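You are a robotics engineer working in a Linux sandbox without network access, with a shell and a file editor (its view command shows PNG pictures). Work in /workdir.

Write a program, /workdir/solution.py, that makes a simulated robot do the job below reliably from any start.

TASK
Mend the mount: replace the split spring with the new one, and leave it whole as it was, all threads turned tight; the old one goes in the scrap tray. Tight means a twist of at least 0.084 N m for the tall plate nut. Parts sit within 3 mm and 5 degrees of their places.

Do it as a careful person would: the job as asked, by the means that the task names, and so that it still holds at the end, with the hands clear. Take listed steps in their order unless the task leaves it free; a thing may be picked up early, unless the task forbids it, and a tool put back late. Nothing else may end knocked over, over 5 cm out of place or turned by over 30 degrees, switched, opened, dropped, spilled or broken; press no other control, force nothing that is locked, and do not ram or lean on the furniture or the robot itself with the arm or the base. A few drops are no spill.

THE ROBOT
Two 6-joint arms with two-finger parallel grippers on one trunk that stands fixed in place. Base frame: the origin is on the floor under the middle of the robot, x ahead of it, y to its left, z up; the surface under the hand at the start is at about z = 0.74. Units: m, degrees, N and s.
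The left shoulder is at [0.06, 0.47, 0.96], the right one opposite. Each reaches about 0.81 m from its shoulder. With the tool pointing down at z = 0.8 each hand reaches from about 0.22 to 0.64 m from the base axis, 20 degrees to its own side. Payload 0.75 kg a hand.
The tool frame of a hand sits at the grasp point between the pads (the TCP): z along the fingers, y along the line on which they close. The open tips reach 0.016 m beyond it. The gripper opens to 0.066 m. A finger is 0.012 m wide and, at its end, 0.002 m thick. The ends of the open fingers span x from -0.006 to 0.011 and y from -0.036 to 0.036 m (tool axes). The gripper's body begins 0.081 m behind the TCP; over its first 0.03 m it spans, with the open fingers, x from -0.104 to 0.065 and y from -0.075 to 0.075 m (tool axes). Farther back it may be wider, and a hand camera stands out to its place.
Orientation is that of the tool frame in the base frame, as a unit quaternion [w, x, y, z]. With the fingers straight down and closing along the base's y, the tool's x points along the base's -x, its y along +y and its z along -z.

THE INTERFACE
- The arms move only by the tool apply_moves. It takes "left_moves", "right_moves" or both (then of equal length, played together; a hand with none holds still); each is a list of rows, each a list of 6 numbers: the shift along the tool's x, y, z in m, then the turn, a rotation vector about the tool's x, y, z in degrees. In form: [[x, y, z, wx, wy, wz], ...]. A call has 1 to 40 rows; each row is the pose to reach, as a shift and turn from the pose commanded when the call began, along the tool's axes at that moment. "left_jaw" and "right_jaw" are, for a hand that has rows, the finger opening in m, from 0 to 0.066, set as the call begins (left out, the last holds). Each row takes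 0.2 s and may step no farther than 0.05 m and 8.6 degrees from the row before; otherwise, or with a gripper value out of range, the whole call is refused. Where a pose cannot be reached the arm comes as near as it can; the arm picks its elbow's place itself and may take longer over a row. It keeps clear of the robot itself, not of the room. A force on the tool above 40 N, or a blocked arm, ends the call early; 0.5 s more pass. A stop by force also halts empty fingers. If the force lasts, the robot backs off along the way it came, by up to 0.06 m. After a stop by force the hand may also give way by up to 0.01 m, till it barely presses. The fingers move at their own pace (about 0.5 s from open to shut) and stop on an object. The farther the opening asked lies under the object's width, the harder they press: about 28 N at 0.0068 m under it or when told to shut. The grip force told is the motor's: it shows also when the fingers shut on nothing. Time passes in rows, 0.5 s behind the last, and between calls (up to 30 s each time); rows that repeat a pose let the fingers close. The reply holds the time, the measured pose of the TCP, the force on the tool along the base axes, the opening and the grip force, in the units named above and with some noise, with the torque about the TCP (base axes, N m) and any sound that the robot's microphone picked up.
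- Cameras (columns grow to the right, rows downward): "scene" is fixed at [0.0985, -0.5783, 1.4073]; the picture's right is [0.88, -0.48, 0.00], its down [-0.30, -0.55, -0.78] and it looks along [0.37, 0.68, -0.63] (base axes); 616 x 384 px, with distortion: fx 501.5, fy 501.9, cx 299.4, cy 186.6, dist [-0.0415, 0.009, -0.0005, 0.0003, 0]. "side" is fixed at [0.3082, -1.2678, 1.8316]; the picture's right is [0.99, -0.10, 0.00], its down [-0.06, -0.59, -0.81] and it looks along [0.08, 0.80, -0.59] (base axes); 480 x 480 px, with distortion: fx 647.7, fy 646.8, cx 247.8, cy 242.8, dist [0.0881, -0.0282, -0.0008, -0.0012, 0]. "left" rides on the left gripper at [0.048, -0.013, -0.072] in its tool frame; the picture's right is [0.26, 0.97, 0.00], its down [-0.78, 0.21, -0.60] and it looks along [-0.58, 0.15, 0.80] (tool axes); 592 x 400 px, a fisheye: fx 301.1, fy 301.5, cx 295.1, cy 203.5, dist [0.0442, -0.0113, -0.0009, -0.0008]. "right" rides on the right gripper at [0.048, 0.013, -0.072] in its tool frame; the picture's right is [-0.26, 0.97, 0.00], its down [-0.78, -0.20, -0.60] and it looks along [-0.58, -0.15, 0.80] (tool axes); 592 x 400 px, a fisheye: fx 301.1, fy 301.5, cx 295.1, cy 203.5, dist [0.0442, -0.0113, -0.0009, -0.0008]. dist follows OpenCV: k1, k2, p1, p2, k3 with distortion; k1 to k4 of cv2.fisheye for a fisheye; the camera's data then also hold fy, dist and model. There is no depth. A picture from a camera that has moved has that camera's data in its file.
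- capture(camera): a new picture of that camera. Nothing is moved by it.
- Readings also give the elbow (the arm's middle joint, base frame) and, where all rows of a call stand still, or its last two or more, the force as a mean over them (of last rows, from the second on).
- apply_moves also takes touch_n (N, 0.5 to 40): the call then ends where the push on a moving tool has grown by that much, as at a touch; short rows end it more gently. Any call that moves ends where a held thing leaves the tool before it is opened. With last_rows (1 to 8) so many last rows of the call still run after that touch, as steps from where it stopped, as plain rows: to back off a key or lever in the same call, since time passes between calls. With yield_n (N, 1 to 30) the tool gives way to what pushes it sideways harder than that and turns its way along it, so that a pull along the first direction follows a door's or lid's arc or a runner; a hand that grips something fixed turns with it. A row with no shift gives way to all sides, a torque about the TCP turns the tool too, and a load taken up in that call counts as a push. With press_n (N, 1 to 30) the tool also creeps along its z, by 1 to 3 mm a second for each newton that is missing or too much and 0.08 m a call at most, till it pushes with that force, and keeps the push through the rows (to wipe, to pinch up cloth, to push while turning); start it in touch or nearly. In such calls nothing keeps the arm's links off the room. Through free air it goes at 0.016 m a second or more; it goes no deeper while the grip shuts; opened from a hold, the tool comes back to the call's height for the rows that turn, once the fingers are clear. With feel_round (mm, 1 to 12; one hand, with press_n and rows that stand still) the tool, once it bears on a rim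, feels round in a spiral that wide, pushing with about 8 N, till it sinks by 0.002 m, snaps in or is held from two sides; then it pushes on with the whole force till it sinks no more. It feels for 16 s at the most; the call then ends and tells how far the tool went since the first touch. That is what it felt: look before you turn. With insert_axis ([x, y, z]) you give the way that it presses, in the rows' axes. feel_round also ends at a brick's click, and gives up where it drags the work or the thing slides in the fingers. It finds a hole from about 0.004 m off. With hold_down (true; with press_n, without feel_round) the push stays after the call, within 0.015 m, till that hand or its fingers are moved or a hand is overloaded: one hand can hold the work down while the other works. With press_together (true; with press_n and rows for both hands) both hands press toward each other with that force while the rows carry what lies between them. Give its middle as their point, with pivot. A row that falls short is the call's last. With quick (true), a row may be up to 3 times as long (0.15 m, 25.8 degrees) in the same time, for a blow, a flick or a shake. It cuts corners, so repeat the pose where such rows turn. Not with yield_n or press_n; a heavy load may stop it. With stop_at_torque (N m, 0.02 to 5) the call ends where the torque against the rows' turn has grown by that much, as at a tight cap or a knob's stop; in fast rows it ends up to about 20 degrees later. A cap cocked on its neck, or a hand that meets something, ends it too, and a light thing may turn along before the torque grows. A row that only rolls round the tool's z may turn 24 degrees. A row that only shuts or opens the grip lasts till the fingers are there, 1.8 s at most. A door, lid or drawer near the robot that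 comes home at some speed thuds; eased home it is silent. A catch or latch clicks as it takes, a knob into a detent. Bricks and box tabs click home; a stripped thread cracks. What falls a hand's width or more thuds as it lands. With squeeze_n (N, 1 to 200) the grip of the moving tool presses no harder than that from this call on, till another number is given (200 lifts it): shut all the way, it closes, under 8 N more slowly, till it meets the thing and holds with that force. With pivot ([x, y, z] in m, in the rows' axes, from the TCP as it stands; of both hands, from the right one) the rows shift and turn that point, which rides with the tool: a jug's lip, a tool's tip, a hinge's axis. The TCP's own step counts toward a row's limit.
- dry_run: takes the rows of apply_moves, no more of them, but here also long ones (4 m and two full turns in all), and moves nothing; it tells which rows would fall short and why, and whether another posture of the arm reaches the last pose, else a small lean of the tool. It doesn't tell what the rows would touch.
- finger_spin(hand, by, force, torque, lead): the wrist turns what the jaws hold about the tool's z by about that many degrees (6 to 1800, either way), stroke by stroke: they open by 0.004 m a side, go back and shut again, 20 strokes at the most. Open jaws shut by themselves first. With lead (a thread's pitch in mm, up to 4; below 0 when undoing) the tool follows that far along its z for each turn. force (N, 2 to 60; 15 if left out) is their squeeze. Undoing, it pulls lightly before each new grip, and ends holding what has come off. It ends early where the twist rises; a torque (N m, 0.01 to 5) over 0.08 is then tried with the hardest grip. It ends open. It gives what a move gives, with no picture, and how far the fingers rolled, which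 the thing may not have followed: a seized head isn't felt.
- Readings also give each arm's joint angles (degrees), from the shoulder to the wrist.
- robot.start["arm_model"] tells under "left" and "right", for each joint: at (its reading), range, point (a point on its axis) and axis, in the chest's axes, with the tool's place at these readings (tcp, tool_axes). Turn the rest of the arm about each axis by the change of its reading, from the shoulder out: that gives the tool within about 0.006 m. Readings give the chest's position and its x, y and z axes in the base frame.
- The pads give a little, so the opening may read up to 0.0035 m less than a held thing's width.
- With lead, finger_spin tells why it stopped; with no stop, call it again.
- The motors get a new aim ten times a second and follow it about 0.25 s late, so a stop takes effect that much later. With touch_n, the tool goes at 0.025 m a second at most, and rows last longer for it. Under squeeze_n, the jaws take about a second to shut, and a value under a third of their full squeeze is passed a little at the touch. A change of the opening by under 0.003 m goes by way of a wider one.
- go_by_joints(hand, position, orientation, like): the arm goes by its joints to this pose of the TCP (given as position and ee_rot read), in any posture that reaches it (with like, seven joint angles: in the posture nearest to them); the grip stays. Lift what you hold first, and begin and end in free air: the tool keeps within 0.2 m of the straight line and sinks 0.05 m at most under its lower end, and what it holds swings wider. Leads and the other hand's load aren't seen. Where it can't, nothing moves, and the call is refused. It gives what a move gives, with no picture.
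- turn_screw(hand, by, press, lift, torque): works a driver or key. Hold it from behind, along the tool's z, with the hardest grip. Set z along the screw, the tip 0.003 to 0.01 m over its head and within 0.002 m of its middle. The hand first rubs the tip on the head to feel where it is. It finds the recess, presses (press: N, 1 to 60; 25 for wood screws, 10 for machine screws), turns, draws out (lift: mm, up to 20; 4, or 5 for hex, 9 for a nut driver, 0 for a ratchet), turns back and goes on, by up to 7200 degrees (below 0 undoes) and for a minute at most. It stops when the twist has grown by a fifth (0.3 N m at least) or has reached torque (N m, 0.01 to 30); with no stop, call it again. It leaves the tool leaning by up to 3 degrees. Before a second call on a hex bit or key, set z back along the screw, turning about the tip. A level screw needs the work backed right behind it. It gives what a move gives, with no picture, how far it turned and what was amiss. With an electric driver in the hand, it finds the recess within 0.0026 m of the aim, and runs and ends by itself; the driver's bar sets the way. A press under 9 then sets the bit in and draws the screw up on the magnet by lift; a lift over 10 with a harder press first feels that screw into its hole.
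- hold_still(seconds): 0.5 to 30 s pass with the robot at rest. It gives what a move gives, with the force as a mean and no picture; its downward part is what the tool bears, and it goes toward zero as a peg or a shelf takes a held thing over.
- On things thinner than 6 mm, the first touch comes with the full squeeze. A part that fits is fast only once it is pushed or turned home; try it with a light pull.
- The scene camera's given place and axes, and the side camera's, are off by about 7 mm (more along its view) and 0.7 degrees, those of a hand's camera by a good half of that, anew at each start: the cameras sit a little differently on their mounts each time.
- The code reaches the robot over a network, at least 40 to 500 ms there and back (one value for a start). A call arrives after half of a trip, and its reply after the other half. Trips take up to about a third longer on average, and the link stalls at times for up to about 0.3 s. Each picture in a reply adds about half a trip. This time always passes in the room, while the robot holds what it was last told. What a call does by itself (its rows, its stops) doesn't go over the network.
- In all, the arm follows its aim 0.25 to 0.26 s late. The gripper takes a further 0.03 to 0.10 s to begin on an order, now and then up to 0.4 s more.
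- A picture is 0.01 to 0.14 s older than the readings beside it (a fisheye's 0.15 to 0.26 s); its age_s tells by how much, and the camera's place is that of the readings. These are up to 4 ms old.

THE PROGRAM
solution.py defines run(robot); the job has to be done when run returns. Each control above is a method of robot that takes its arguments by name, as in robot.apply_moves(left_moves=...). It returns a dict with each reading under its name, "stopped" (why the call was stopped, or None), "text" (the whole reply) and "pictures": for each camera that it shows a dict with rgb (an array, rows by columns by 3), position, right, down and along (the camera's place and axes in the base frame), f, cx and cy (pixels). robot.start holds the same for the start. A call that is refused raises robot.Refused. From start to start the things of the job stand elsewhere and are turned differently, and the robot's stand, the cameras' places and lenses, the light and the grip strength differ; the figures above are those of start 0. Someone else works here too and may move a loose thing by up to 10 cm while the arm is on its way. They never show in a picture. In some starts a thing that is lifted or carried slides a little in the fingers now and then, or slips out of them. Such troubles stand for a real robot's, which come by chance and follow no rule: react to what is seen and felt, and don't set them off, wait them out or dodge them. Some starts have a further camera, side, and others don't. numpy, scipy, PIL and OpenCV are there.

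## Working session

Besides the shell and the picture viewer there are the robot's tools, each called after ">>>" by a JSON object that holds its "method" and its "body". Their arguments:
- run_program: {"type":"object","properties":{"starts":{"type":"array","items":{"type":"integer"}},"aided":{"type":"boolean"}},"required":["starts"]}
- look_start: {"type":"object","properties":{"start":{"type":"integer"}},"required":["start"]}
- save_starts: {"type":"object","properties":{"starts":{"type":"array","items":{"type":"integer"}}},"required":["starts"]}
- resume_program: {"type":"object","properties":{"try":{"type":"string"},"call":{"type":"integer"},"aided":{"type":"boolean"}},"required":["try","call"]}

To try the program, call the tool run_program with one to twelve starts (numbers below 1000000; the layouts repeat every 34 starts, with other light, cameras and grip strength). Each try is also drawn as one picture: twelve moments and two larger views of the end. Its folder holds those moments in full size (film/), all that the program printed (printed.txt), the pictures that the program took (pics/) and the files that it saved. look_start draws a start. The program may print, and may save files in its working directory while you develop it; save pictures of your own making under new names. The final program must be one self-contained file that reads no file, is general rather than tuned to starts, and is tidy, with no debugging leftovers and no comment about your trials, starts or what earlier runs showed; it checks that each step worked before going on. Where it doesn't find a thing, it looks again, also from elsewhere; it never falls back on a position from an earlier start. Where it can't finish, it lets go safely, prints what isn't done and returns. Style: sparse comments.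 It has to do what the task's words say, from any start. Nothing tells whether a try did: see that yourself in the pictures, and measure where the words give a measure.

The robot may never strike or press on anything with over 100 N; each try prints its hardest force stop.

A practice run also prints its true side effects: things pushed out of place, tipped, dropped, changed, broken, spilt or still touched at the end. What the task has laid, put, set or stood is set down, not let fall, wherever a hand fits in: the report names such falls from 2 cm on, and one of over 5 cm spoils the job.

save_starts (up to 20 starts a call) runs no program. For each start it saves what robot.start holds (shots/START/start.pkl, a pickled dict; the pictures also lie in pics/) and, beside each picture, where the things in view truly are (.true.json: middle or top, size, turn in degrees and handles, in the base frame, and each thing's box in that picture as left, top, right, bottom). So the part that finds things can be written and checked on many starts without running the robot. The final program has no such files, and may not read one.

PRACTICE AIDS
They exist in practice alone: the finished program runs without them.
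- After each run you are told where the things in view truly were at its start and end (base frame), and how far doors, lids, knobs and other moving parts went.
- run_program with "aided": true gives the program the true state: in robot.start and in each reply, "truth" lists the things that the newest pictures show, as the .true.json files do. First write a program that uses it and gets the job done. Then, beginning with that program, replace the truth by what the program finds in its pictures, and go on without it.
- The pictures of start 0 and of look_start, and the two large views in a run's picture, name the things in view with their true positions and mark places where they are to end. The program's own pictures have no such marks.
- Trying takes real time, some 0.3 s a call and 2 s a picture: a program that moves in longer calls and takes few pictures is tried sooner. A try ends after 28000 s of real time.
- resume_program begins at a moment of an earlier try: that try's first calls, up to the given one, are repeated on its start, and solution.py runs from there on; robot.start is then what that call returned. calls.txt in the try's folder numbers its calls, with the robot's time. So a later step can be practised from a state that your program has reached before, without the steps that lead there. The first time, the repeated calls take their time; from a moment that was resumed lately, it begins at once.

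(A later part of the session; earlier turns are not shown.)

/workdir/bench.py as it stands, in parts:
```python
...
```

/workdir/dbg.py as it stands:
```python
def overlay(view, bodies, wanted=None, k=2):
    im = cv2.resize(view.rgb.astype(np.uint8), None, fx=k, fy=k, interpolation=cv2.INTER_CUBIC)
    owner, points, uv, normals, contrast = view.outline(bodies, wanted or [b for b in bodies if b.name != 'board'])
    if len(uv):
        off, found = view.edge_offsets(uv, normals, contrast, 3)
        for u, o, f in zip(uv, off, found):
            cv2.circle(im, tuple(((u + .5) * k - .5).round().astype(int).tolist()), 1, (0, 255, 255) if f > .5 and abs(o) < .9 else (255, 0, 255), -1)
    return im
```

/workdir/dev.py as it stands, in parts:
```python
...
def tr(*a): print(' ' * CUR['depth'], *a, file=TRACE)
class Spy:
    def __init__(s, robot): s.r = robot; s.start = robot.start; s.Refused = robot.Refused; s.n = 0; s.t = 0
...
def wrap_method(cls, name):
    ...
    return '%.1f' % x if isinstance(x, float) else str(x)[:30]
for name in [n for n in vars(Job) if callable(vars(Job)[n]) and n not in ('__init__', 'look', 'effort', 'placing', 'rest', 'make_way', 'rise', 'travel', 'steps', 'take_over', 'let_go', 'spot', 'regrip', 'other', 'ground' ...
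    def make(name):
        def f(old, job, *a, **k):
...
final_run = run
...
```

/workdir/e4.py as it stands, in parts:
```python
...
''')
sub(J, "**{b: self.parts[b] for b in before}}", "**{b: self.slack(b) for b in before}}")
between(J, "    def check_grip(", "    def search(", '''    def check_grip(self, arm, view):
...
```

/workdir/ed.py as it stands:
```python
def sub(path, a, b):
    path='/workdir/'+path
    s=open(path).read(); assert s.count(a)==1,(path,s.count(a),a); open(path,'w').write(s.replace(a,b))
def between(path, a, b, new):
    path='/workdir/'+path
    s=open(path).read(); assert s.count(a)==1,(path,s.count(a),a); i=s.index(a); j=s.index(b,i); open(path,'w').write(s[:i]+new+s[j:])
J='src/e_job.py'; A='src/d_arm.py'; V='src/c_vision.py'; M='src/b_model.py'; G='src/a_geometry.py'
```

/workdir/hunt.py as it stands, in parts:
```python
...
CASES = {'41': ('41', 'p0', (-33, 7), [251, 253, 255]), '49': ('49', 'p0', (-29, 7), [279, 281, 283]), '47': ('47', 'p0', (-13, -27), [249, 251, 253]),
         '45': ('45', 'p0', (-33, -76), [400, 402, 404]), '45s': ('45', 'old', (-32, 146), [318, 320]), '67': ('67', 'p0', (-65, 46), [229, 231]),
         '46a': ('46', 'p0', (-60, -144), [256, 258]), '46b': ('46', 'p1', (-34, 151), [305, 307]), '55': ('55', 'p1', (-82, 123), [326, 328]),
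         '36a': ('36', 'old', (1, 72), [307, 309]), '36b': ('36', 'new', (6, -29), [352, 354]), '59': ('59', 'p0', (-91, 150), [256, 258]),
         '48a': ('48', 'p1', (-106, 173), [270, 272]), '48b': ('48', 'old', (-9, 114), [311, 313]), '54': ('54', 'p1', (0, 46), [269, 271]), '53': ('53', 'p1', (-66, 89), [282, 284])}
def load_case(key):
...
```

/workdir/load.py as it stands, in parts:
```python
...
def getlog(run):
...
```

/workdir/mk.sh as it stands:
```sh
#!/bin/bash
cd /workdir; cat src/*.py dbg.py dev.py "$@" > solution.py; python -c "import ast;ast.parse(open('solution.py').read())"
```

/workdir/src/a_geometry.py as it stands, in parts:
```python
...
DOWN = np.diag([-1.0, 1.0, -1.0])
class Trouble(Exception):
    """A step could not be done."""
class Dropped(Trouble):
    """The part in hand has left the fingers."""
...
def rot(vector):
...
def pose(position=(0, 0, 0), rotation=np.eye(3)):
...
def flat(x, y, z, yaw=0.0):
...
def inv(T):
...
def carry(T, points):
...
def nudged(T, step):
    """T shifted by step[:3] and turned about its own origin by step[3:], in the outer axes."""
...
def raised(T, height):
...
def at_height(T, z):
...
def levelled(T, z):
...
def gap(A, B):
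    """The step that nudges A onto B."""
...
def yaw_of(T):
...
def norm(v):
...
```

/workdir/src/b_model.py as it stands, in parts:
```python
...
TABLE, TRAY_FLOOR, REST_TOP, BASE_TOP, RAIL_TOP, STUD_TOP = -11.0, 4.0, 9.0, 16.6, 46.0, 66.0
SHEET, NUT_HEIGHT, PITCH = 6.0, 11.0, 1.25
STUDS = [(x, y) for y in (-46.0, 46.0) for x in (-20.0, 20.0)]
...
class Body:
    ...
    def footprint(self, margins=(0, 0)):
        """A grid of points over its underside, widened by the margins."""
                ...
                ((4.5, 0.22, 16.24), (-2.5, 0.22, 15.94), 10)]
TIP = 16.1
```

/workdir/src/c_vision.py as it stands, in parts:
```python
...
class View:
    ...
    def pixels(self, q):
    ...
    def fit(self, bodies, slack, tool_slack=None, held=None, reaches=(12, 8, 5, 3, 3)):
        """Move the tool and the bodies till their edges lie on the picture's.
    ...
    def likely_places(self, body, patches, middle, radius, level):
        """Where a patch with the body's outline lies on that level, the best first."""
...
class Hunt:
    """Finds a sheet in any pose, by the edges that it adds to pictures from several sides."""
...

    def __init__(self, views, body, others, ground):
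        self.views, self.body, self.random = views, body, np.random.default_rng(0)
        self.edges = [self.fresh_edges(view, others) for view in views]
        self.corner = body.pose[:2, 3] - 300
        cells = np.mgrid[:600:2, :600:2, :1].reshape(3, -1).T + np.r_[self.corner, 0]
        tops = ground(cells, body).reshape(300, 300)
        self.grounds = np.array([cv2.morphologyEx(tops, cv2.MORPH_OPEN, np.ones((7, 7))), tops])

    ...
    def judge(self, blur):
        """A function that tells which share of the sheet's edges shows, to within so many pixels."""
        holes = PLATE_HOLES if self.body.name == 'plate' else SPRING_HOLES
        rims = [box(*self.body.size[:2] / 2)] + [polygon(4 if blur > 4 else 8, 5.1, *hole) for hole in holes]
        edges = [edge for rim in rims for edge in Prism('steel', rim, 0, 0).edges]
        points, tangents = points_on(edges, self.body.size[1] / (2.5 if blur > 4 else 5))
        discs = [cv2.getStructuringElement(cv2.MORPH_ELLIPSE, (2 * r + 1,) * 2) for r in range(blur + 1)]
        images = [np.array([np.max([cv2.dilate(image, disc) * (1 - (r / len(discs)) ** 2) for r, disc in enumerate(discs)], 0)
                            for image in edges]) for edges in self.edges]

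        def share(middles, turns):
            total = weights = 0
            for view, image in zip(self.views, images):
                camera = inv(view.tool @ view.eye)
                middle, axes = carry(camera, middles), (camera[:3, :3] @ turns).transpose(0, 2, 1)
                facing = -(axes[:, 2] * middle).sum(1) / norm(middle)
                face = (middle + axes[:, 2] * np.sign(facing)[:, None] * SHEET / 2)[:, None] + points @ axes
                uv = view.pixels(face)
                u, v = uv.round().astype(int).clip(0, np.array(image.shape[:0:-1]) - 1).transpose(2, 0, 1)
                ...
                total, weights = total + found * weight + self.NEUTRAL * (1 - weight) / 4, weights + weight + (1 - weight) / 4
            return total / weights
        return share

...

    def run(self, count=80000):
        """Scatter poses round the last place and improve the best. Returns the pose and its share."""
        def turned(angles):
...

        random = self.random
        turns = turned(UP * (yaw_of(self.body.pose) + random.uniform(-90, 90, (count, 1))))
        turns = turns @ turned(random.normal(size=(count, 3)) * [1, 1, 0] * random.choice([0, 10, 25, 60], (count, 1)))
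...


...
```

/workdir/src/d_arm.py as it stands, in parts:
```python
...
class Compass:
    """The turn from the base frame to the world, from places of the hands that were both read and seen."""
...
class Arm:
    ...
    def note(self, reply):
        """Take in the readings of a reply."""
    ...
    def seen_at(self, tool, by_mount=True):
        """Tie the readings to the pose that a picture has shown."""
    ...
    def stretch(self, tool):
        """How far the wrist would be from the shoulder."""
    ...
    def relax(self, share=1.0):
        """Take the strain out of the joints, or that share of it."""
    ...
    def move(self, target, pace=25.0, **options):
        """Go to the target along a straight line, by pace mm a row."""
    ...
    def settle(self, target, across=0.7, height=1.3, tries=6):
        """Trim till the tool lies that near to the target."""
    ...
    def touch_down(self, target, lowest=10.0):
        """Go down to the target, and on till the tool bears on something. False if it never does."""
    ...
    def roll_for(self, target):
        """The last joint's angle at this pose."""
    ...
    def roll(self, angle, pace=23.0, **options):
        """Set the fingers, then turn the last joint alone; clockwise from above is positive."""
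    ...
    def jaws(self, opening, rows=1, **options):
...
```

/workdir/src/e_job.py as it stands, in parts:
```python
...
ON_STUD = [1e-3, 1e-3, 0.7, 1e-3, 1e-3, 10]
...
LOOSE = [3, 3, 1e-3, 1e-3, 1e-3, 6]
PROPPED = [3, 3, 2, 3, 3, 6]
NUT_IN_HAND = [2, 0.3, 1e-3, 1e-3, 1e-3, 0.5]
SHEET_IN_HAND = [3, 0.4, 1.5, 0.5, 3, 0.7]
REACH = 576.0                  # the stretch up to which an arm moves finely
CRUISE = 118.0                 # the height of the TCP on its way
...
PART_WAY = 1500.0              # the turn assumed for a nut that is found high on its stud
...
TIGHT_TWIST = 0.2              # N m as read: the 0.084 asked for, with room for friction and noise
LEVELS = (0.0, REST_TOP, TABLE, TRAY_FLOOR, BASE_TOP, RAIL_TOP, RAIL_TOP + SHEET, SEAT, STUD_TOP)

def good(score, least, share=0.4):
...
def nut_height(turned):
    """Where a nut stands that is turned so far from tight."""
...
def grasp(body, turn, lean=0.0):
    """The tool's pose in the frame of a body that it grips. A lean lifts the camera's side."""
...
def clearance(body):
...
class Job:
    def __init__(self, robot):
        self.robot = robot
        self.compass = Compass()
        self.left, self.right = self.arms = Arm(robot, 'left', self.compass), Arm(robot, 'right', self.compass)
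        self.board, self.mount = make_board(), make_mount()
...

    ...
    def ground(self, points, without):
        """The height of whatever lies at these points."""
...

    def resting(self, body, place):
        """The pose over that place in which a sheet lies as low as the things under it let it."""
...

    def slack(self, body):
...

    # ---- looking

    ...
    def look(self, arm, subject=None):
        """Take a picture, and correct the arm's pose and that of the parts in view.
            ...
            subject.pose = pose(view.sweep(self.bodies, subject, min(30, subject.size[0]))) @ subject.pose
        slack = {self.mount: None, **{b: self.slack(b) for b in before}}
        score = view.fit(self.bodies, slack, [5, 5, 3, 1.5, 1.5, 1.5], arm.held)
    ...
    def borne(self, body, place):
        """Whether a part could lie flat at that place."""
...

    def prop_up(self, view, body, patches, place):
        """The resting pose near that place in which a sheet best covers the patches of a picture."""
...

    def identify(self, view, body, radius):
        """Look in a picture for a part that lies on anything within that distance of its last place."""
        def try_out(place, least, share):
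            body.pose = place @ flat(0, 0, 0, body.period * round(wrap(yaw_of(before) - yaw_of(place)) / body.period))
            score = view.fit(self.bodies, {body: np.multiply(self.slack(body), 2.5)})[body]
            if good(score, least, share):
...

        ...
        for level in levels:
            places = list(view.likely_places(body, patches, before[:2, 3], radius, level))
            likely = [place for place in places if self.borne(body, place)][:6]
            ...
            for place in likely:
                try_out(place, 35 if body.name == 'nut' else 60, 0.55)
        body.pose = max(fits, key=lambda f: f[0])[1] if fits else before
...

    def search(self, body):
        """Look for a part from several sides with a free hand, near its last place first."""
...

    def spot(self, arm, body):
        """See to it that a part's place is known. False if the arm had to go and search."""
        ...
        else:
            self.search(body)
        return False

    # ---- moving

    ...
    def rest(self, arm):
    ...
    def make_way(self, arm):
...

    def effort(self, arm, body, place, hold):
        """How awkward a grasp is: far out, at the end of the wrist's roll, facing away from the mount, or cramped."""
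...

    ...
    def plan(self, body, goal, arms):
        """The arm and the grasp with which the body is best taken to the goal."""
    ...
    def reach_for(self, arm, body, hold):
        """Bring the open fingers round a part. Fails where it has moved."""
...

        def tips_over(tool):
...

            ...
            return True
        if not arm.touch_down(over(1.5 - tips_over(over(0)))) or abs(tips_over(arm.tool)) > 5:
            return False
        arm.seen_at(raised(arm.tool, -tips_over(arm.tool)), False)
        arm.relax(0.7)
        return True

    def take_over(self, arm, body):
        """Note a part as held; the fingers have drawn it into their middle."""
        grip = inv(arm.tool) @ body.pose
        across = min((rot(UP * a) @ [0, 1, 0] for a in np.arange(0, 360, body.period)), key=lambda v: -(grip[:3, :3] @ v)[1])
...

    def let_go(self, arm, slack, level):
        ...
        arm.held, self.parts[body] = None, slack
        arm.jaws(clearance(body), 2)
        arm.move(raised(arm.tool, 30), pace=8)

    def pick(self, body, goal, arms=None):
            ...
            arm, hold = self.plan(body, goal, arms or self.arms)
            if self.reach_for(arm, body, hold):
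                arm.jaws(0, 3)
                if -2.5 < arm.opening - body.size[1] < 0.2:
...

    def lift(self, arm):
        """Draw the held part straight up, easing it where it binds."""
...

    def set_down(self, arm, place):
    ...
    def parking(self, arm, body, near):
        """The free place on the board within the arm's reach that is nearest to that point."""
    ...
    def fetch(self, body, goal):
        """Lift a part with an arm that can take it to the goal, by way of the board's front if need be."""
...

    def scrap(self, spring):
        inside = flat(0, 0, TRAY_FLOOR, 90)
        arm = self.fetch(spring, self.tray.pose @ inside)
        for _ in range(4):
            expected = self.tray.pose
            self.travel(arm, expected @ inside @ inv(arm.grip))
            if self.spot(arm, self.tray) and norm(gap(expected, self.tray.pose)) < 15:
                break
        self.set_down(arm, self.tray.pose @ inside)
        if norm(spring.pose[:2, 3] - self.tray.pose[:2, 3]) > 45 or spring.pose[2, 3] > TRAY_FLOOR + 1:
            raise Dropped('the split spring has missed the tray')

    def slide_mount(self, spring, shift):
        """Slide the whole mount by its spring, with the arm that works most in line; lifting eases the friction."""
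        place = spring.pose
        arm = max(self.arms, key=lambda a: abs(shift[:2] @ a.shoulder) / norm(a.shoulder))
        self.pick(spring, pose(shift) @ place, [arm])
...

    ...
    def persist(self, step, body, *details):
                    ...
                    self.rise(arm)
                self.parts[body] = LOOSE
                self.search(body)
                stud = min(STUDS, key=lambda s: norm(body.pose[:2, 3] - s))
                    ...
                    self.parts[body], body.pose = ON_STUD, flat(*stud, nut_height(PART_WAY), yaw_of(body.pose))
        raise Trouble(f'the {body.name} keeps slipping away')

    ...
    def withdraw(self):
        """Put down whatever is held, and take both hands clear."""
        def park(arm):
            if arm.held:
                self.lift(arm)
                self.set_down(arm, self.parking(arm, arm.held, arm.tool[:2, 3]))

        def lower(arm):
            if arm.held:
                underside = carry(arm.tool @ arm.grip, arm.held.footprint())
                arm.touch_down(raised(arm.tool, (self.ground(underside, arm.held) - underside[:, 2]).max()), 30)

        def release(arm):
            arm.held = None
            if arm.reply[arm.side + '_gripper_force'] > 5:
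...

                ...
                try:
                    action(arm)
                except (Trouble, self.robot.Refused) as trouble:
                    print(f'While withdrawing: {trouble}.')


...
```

```bash
cd /workdir && cat > e9.py <<'E'
from ed import *
sub(M, "TIP = 16.1\n", '''TIP = 16.1


def hand_points(opening):
    """Points round the open fingers, from just over their tips, and on the gripper's body."""
    fingers = [(x, side * (opening / 2 + y), TIP - h) for h in (3.5, 8, 15, 25, 40) for side in (-1, 1)
               for x in (-4 - 0.36 * h, 3, 10 + 0.2 * h) for y in (-1, 1.5 + 0.2 * h, 4 + 0.42 * h)]
    return fingers + list(product((-104, -50, 0, 65), (-75, 0, 75), [-81]))
''')
sub(V, '''    def __init__(self, views, body, others, ground):
        self.views, self.body, self.random = views, body, np.random.default_rng(0)
''', '''    def __init__(self, views, body, others, ground):
        self.views, self.body = views, body
''')
sub(V, '''            return total / weights
''', '''            return total / weights - norm(middles[:, :2] - self.body.pose[:2, 3]) / 1000
''')
sub(V, '''"""A function that tells which share of the sheet's edges shows, to within so many pixels."""''', '''"""A function that rates poses: the share of the edges that shows within so many pixels, less for far ones."""''')
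sub(V, "    def run(self, count=80000):", "    def run(self, random, count=80000):")
sub(V, "        random = self.random\n", "")
sub(V, "Returns the pose and its share.", "Returns the pose and its rating.")
sub(J, "PROPPED = [3, 3, 2, 3, 3, 6]\n", "ASKEW = [1, 1, 1, 2, 2, 2]\n")
sub(J, "LEVELS = (0.0,", "NEAR_VIEWS = ((50, 0, 160), (70, 50, 170), (70, -50, 170))      # how far back, round and up from a part\nFAR_VIEWS = ((100, 0, 260), (60, 70, 260), (60, -70, 260))\nLEVELS = (0.0,")
sub(J, "        self.compass = Compass()\n", "        self.compass, self.random = Compass(), np.random.default_rng(0)\n")
between(J, "    def resting(self, body, place):", "    # ---- looking", "")
sub(J, "{b: self.slack(b) for b in before}", "{b: self.parts[b] for b in before}")
between(J, "    def prop_up(self", "    def identify(self", "")
sub(J, "np.multiply(self.slack(body), 2.5)", "np.multiply(LOOSE, 2.5)")
sub(J, '''"""Look in a picture for a part that lies on anything within''', '''"""Look in a picture for a part that lies flat on anything within''')
between(J, "            places = list(view.likely_places(body, patches, before", "                try_out(place, 35", '''            places = view.likely_places(body, patches, before[:2, 3], radius, level)
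            for place in islice((place for place in places if self.borne(body, place)), 6):
''')
between(J, "    def search(self, body):", "    def spot(self", '''    def view_from(self, body, back, swing, height):
        """Look at a part's last place with a free hand."""
        place = flat(*body.pose[:2, 3], 0)
        arm = min((a for a in self.arms if not a.held), key=lambda a: a.stretch(place @ grasp(body, 0)))
        way = place[:2, 3] - arm.shoulder
        over = place @ flat(0, 0, height, np.degrees(np.arctan2(way[1], way[0])) + swing) @ pose((-back, 0, 0), DOWN)
        over[0, 3] = max(over[0, 3], -170)
        while arm.stretch(over) > REACH:
            over[:2, 3] += 0.02 * (arm.shoulder - over[:2, 3])
        self.make_way(arm)
        arm.move(over, jaw=66)
        return self.look(arm)[0]

    def search(self, body):
        """Look for a part that lies flat, near its last place first."""
        for vantage in NEAR_VIEWS + FAR_VIEWS:
            if self.identify(self.view_from(body, *vantage), body, 140 if vantage in NEAR_VIEWS else 450):
                return
        raise Trouble(f'the {body.name} was not found')

    def recover(self, body):
        """Find a part that has gone astray, however it has come to rest."""
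        self.parts[body] = LOOSE
        if body.size[2] == SHEET:
            views = [self.view_from(body, *vantage) for vantage in NEAR_VIEWS]
            place, rating = Hunt(views, body, [b for b in self.bodies if b is not body], self.ground).run(self.random)
            if rating > 0.55:
                level = self.ground(carry(place, body.footprint((-3, -3))), body).max()
                lies_flat = place[2, 2] > 0.99 and abs(place[2, 3] - level) < 4 and level <= REST_TOP
                body.pose, self.parts[body] = (levelled(place, level), LOOSE) if lies_flat else (place, ASKEW)
                return
        self.search(body)
        stud = min(STUDS, key=lambda s: norm(body.pose[:2, 3] - s))
        if body.name == 'nut' and norm(body.pose[:2, 3] - stud) < 3:
            self.parts[body], body.pose = ON_STUD, flat(*stud, nut_height(PART_WAY), yaw_of(body.pose))

    def in_place(self, arm, body):
        """Whether a part plainly shows where it is thought to be."""
        view, _ = self.look(arm)
        return good(view.fit(self.bodies, {body: None})[body], 15, 0.7)

''')
sub(J, '''        else:
            self.search(body)
        return False
''', '''        else:
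            self.recover(body)
        return False
''')
sub(J, '''    def effort(self, arm, body, place, hold):''', '''    def blocked(self, tool, opening, body):
        """How much of the open hand would lie in other things than that body."""
        points = carry(tool, hand_points(opening))
        return (self.ground(points, body) - points[:, 2]).clip(0, 8).sum()

    def hindrance(self, arm, tool, opening, body):
        """How ill a hand fits at a pose: blocked, leaning, far out or at the end of its roll."""
        lean, excess = np.degrees(np.arccos(np.clip(-tool[2, 2], -1, 1))), max(0.0, arm.stretch(tool) - REACH)
        if lean > 45 or excess > 40:
            return np.inf
        return 2 * self.blocked(tool, opening, body) + lean + excess + 100 * (abs(arm.roll_for(tool)) > 150)

    def effort(self, arm, body, place, hold):''')
between(J, "        if not arm.touch_down(over(1.5 - tips_over", "    def take_over", '''        arm.touch_down(over(1.5 - tips_over(over(0))))
        if abs(tips_over(arm.tool)) <= 5:
            arm.seen_at(raised(arm.tool, -tips_over(arm.tool)), False)
            arm.relax(0.7)
        elif tips_over(arm.tool) < 0:
            arm.move(over(0), pace=4)
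        return tips_over(arm.tool) <= 5

''')
sub(J, "        arm.jaws(clearance(body), 2)\n        arm.move(raised(arm.tool, 30), pace=8)", "        arm.jaws(min(66.0, arm.opening + 11), 2)\n        arm.move(raised(arm.tool, 30), pace=8)")
sub(J, '''            if self.reach_for(arm, body, hold):
                arm.jaws(0, 3)''', '''            hemmed_in = (self.parts[body] is LOOSE and body.size[2] == SHEET
                         and self.blocked(raised(body.pose @ hold, 2), clearance(body), body) > 20)
            if hemmed_in or self.parts[body] is ASKEW:
                self.retrieve(body)
            elif self.reach_for(arm, body, hold):
                arm.jaws(0, 3)''')
sub(J, '''    def lift(self, arm):''', '''    def retrieve(self, body):
        """Take a sheet that lies askew or hemmed in to a free place, by whatever grip there is room for."""
        def hold(turn, shift, lean):
            return flat(0, 0, SHEET / 2, turn) @ pose((shift, 0, 0), rot((0, lean, 0)) @ DOWN) @ pose((-3, 0, 4 - TIP))

        def over(height):
            return body.pose @ hold(turn, shift, lean) @ flat(0, 0, -height)

        choices = []
        for arm, turn, part, lean in product(self.arms, (0, 90, 180, 270), (0, -0.2, 0.2, -0.38, 0.38), range(-90, 91, 15)):
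            run, span = body.size[[1, 0]] if turn % 180 else body.size[:2]
            shift, opening = part * run, min(66.0, span + 10)
            if span < 60:
                cost = self.hindrance(arm, over(0), opening, body) + abs(shift) + abs(lean) / 3 + span / 3
                choices.append((cost + self.random.uniform(0, 10), arm, turn, shift, lean, span, opening))
        cost, arm, turn, shift, lean, span, opening = min(choices, key=lambda c: c[0])
        if cost > 200:
            raise Trouble(f'there is no room to grip the {body.name}')
        self.travel(arm, over(30), jaw=66)
        self.look(arm)
        arm.move(over(30), pace=15, jaw=opening)
        self.look(arm)
        arm.move(over(14), pace=5)
        arm.settle(over(14), 1.5, 3)
        if arm.touch_down(over(3), 2):
            arm.relax(0.7)
        arm.jaws(0, 3)
        if abs(arm.opening + 1 - span) > 2.5:
            arm.jaws(opening, 2)
            arm.move(over(30), pace=8)
            return self.recover(body)
        arm.held, arm.grip = body, inv(arm.tool) @ body.pose
        self.lift(arm)
        place = self.parking(arm, body, arm.tool[:2, 3])
        tools = [place @ hold(turn + half, shift, np.clip(lean, -25, 25)) for half in (0, 180)]
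        tool = min(tools, key=lambda t: self.hindrance(arm, t, opening, body))
        self.travel(arm, tool)
        arm.move(raised(tool, 45), pace=15)
        self.lower(arm)
        self.let_go(arm, LOOSE, 0)
        self.spot(arm, body)

    def lower(self, arm):
        """Go straight down till the held part bears on what lies under it."""
        underside = carry(arm.tool @ arm.grip, arm.held.footprint())
        arm.touch_down(raised(arm.tool, (self.ground(underside, arm.held) - underside[:, 2]).max() + 6), 30)

    def lift(self, arm):''')
between(J, "    def scrap(self, spring):", "    def slide_mount", '''    def scrap(self, spring):
        inside = flat(0, 0, TRAY_FLOOR, 90)
        for _ in range(4):
            self.search(self.tray)
            if self.parts[spring] is LOOSE and spring.pose[2, 3] == TRAY_FLOOR and norm(gap(spring.pose, self.tray.pose)[:2]) < 50:
                return
            arm = self.fetch(spring, self.tray.pose @ inside)
            self.travel(arm, self.tray.pose @ inside @ inv(arm.grip))
            if not self.in_place(arm, self.tray):
                self.search(self.tray)
            self.set_down(arm, self.tray.pose @ inside)
            if not self.in_place(arm, spring):
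                self.recover(spring)
        raise Trouble('the split spring keeps missing the tray')

''')
between(J, "                self.parts[body] = LOOSE\n                self.search(body)", "        raise Trouble(f'the {body.name} keeps slipping", "                self.recover(body)\n")
between(J, "        def park(arm):", "                try:\n                    action(arm)", '''        def park(arm):
            self.lift(arm)
            self.set_down(arm, self.parking(arm, arm.held, arm.tool[:2, 3]))

        def release(arm):
            arm.held = None
            if arm.reply[arm.side + '_gripper_force'] > 5:
                arm.jaws(min(66, arm.opening + 12), 2)

        for action in (park, self.lower, release, self.rest):
            for arm in [arm for arm in self.arms if arm.held or action in (release, self.rest)]:
''')
sub(J, "spring.pose[2, 3] == TRAY_FLOOR and norm(gap(spring.pose, self.tray.pose)[:2]) < 50:", "norm(gap(spring.pose, self.tray.pose @ inside)[:3] * [1, 1, 20]) < 55:")
sub('dev.py', "'resting', 'slack', 'borne', 'prop_up')", "'borne', 'blocked', 'hindrance', 'view_from')")
E
python e9.py && cat >> dev.py <<'E'
@wrap_method(Hunt, 'run')
def _(old, h, *a, **k):
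    T, s = old(h, *a, **k); tr('HUNT', h.body.name, (T @ flat(0, 0, 3))[:3, 3], 'n', (T[:3, 2] * 100).round(), 'x', (T[:3, 0] * 100).round(), 'rating %.2f' % s); return T, s
E
cat > t33.py <<'E'
__name__='x'
exec(open('hunt.py').read())
class Stop(Exception): pass
for key in sys.argv[1:] or CASES:
    job, views, body, centre = load_case(key); t=time.time()
    run,k,centre,ns=CASES[key]
    LOG,st,calls=getlog('017_start'+run)
    for arm in job.arms:
        l=[l for l in LOG if l[0]=='look' and l[2]==arm.side and l[1]<=ns[0] and l[1]>30]
        if not l: l=[l for l in LOG if l[0]=='look' and l[2]==arm.side]
        arm.note(calls[l[-1][1]-1][4]); arm.command=arm.q; arm.seen_at(l[-1][4])
    body.pose=levelled(body.pose,0); body.pose[:2,3]=centre
    it=iter(views*3); job.view_from=lambda *a: next(it)
    job.recover(body); p=body.pose
    drift=[]
    for v in views:
        body.pose=p; sc=v.fit(job.bodies,{body:ASKEW})[body]; drift.append((sc,round(norm(gap(p,body.pose)[:3]),1),round(norm(gap(p,body.pose)[3:]),1)))
    body.pose=p
    arm,hold=job.plan(body,body.pose,job.arms)
    print(key,body.name,'ASKEW' if job.parts[body] is ASKEW else 'LOOSE',p[:3,3],'blocked %.0f'%job.blocked(raised(p@hold,2),clearance(body),body),drift)
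    def travel(arm,T,**k):
        import inspect; f=inspect.currentframe().f_back.f_locals
        print('    ',arm.side,{k:round(float(f[k]),1) for k in ('cost','turn','shift','lean','span')},'tilt %.0f'%np.degrees(np.arccos(-T[2,2])),'blocked %.0f'%job.blocked(f['over'](0),f['opening'],body),'t %.0f'%(time.time()-t),flush=True); raise Stop
    job.travel=travel
    try: job.retrieve(body)
    except Stop: pass
    except Trouble as e: print('    ',e)
E
(python t33.py 41 49 47 45 45s 67 46a 46b > tmp/h2.txt 2>&1 & python t33.py 55 36a 36b 59 48a 48b 54 53; wait); cat tmp/h2.txt
```

```text
55 plate LOOSE [-79.48 125.85   0.  ] blocked 56 [((93, 112), np.float64(0.4), np.float64(0.7)), ((110, 112), np.float64(0.9), np.float64(1.0))]
     left {'cost': 26.0, 'turn': 90.0, 'shift': 4.8, 'lean': 0.0, 'span': 58.0} tilt 0 blocked 0 t 22
36a split spring ASKEW [-0.09 92.1  36.45] blocked 0 [((121, 142), np.float64(0.5), np.float64(0.7)), ((81, 82), np.float64(0.5), np.float64(0.9))]
     left {'cost': 41.5, 'turn': 0.0, 'shift': 0.0, 'lean': -30.0, 'span': 58.0} tilt 5 blocked 0 t 24
36b new spring ASKEW [  2.55 -31.35  54.21] blocked 0 [((146, 149), np.float64(1.2), np.float64(1.4)), ((162, 171), np.float64(1.6), np.float64(0.7))]
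     left {'cost': 44.4, 'turn': 0.0, 'shift': 0.0, 'lean': -30.0, 'span': 58.0} tilt 8 blocked 0 t 24
59 plate ASKEW [-80.5  146.97  14.95] blocked 8 [((86, 112), np.float64(0.2), np.float64(1.5)), ((86, 112), np.float64(0.4), np.float64(1.7))]
     left {'cost': 23.0, 'turn': 0.0, 'shift': 0.0, 'lean': 30.0, 'span': 24.0} tilt 5 blocked 0 t 23
48a plate LOOSE [-140.3   160.67    0.  ] blocked 0 [((86, 91), np.float64(0.7), np.float64(1.7)), ((85, 89), np.float64(0.5), np.float64(1.8))]
     left {'cost': 8.5, 'turn': 180.0, 'shift': 0.0, 'lean': 0.0, 'span': 24.0} tilt 0 blocked 0 t 23
48b split spring ASKEW [-14.01 113.04  37.57] blocked 0 [((120, 137), np.float64(0.4), np.float64(0.5)), ((105, 106), np.float64(0.2), np.float64(1.0))]
     left {'cost': 30.8, 'turn': 180.0, 'shift': 0.0, 'lean': 15.0, 'span': 58.0} tilt 6 blocked 0 t 23
54 plate ASKEW [-0.05 46.21 51.58] blocked 0 [((17, 18), np.float64(0.3), np.float64(1.0)), ((28, 28), np.float64(0.1), np.float64(1.1))]
     left {'cost': 12.8, 'turn': 180.0, 'shift': 0.0, 'lean': 0.0, 'span': 24.0} tilt 4 blocked 0 t 21
53 plate ASKEW [-67.39  87.83  17.74] blocked 0 [((105, 112), np.float64(0.6), np.float64(3.4)), ((109, 112), np.float64(1.4), np.float64(1.5))]
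     left {'cost': 15.2, 'turn': 0.0, 'shift': 0.0, 'lean': 0.0, 'span': 24.0} tilt 3 blocked 0 t 22
Traceback (most recent call last):
  File "/workdir/t33.py", line 11, in <module>
    arm.note(calls[l[-1][1]-1][4]); arm.command=arm.q; arm.seen_at(l[-1][4])
                   ~^^^^
IndexError: list index out of range
```

```bash
cd /workdir && sed -i 's/        arm.note(calls\[l\[-1\]\[1\]-1\]\[4\])/        if not l: o=[x for x in LOG if x[0]=="look"][0]; arm.anchor=(Arm(Fake(st),o[2],job.compass).reading,np.eye(4)); arm.anchor=(lambda a:(a.note(calls[o[1]-1][4]),a.reading)[1])(Arm(Fake(st),o[2],job.compass)),o[4]; continue\n&/; s/round(norm(gap(p,body.pose)\[:3\]),1),round(norm(gap(p,body.pose)\[3:\]),1)/"%.1f %.1f"%(norm(gap(p,body.pose)[:3]),norm(gap(p,body.pose)[3:]))/' t33.py && (python t33.py 41 49 47 45 > tmp/h2.txt 2>&1 & python t33.py 45s 67 46a 46b; wait); cat tmp/h2.txt
```

```text
45s split spring ASKEW [-29.13 146.88  30.93] blocked 0 [((109, 135), '0.7 2.1'), ((87, 106), '0.9 3.1')]
     left {'cost': 28.5, 'turn': 0.0, 'shift': 0.0, 'lean': 0.0, 'span': 58.0} tilt 5 blocked 0 t 25
67 plate ASKEW [-118.27   53.01    7.32] blocked 49 [((100, 112), '0.5 3.1'), ((97, 112), '0.4 3.3')]
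     left {'cost': 52.6, 'turn': 270.0, 'shift': 9.1, 'lean': 30.0, 'span': 58.0} tilt 11 blocked 0 t 25
46a plate ASKEW [ -61.46 -145.21    8.14] blocked 1 [((109, 112), '0.3 0.3'), ((87, 89), '0.2 0.7')]
     right {'cost': 36.2, 'turn': 0.0, 'shift': 0.0, 'lean': 15.0, 'span': 24.0} tilt 6 blocked 7 t 25
46b plate LOOSE [-20.29 151.85   0.  ] blocked 49 [((84, 90), '1.0 0.5'), ((94, 94), '1.1 0.5')]
     left {'cost': 28.9, 'turn': 270.0, 'shift': 4.8, 'lean': 0.0, 'span': 58.0} tilt 0 blocked 0 t 23
41 plate ASKEW [-33.72  -3.48  43.33] blocked 2 [((25, 91), '1.0 1.9'), ((25, 91), '0.2 0.6'), ((22, 93), '1.1 0.9')]
     left {'cost': 41.5, 'turn': 0.0, 'shift': 11.6, 'lean': 60.0, 'span': 24.0} tilt 2 blocked 0 t 25
49 plate ASKEW [-33.4    6.22  43.5 ] blocked 0 [((37, 91), '0.6 0.8'), ((39, 90), '0.5 2.1'), ((69, 94), '0.6 2.1')]
     left {'cost': 49.8, 'turn': 0.0, 'shift': 0.0, 'lean': 30.0, 'span': 24.0} tilt 31 blocked 0 t 26
47 plate ASKEW [-14.06 -26.93  51.27] blocked 21 [((67, 67), '0.6 1.5'), ((65, 65), '0.4 0.1'), ((69, 69), '0.3 1.5')]
     left {'cost': 26.7, 'turn': 0.0, 'shift': 11.6, 'lean': 0.0, 'span': 24.0} tilt 1 blocked 0 t 24
45 plate ASKEW [-10.39 -76.09  29.65] blocked 335 [((50, 59), '0.7 3.0'), ((27, 64), '0.7 1.2'), ((19, 27), '0.6 0.5')]
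     right {'cost': 74.1, 'turn': 270.0, 'shift': 9.1, 'lean': 90.0, 'span': 58.0} tilt 6 blocked 0 t 22
```

```bash
cd /workdir && cat > exp3.py <<'E'
# dev only: the job up to the plates, with a drop in nearly every carry of a sheet
import zlib
def experiment(robot):
    rng = np.random.default_rng(zlib.crc32(repr(robot.start['left_position']).encode()) + 7)
    S = dict(mode=None, tray=False)
    def drop(arm):
        b = arm.held; S['mode'] = None
        print('INJECT drop', b.name, (arm.tool @ arm.grip)[:3, 3].round(), robot.n); tr('INJECT drop', b.name, (arm.tool @ arm.grip)[:3, 3].round())
        arm.jaws(min(66, arm.opening + 3.5), 1)
        raise Dropped('-')
    @wrap_method(Job, 'persist')
    def _(old, job, step, body, *a):
        S['mode'] = None if body.name == 'nut' else rng.choice(['lift', 'carry', 'none'], p=[.4, .5, .1])
        return old(job, step, body, *a)
    @wrap_method(Job, 'lift')
    def _(old, job, arm):
        old(job, arm)
        if S['mode'] == 'lift':
            arm.move(nudged(arm.tool, [*rng.normal(size=2) * 5, -rng.uniform(0, 25), 0, 0, 0]))
            drop(arm)
    @wrap_method(Job, 'travel')
    def _(old, job, arm, target, **k):
        if arm.held and S['mode'] == 'carry' and norm(target[:2, 3] - arm.tool[:2, 3]) > 60:
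            job.make_way(arm)
            arm.move(nudged(arm.tool, gap(arm.tool, at_height(target, CRUISE)) * rng.uniform(0.1, 0.85)))
            drop(arm)
        if arm.held is job.old and not S['tray'] and rng.random() < 0.4:
            S['tray'] = True
            job.tray.pose = job.tray.pose @ flat(rng.uniform(-50, 60), rng.uniform(-25, 50), 0, rng.uniform(-15, 15))
            print('INJECT tray', job.tray.pose[:3, 3].round(), robot.n); tr('INJECT tray', job.tray.pose[:3, 3].round())
        return old(job, arm, target, **k)
    steps = Job.steps
    Job.steps = lambda job: steps(job)[:-5]
    final_run(robot)
E
./mk.sh exp3.py && python -m pyflakes <(cat src/*.py) 2>&1 | head
```

```text
python3.13: No module named pyflakes
```

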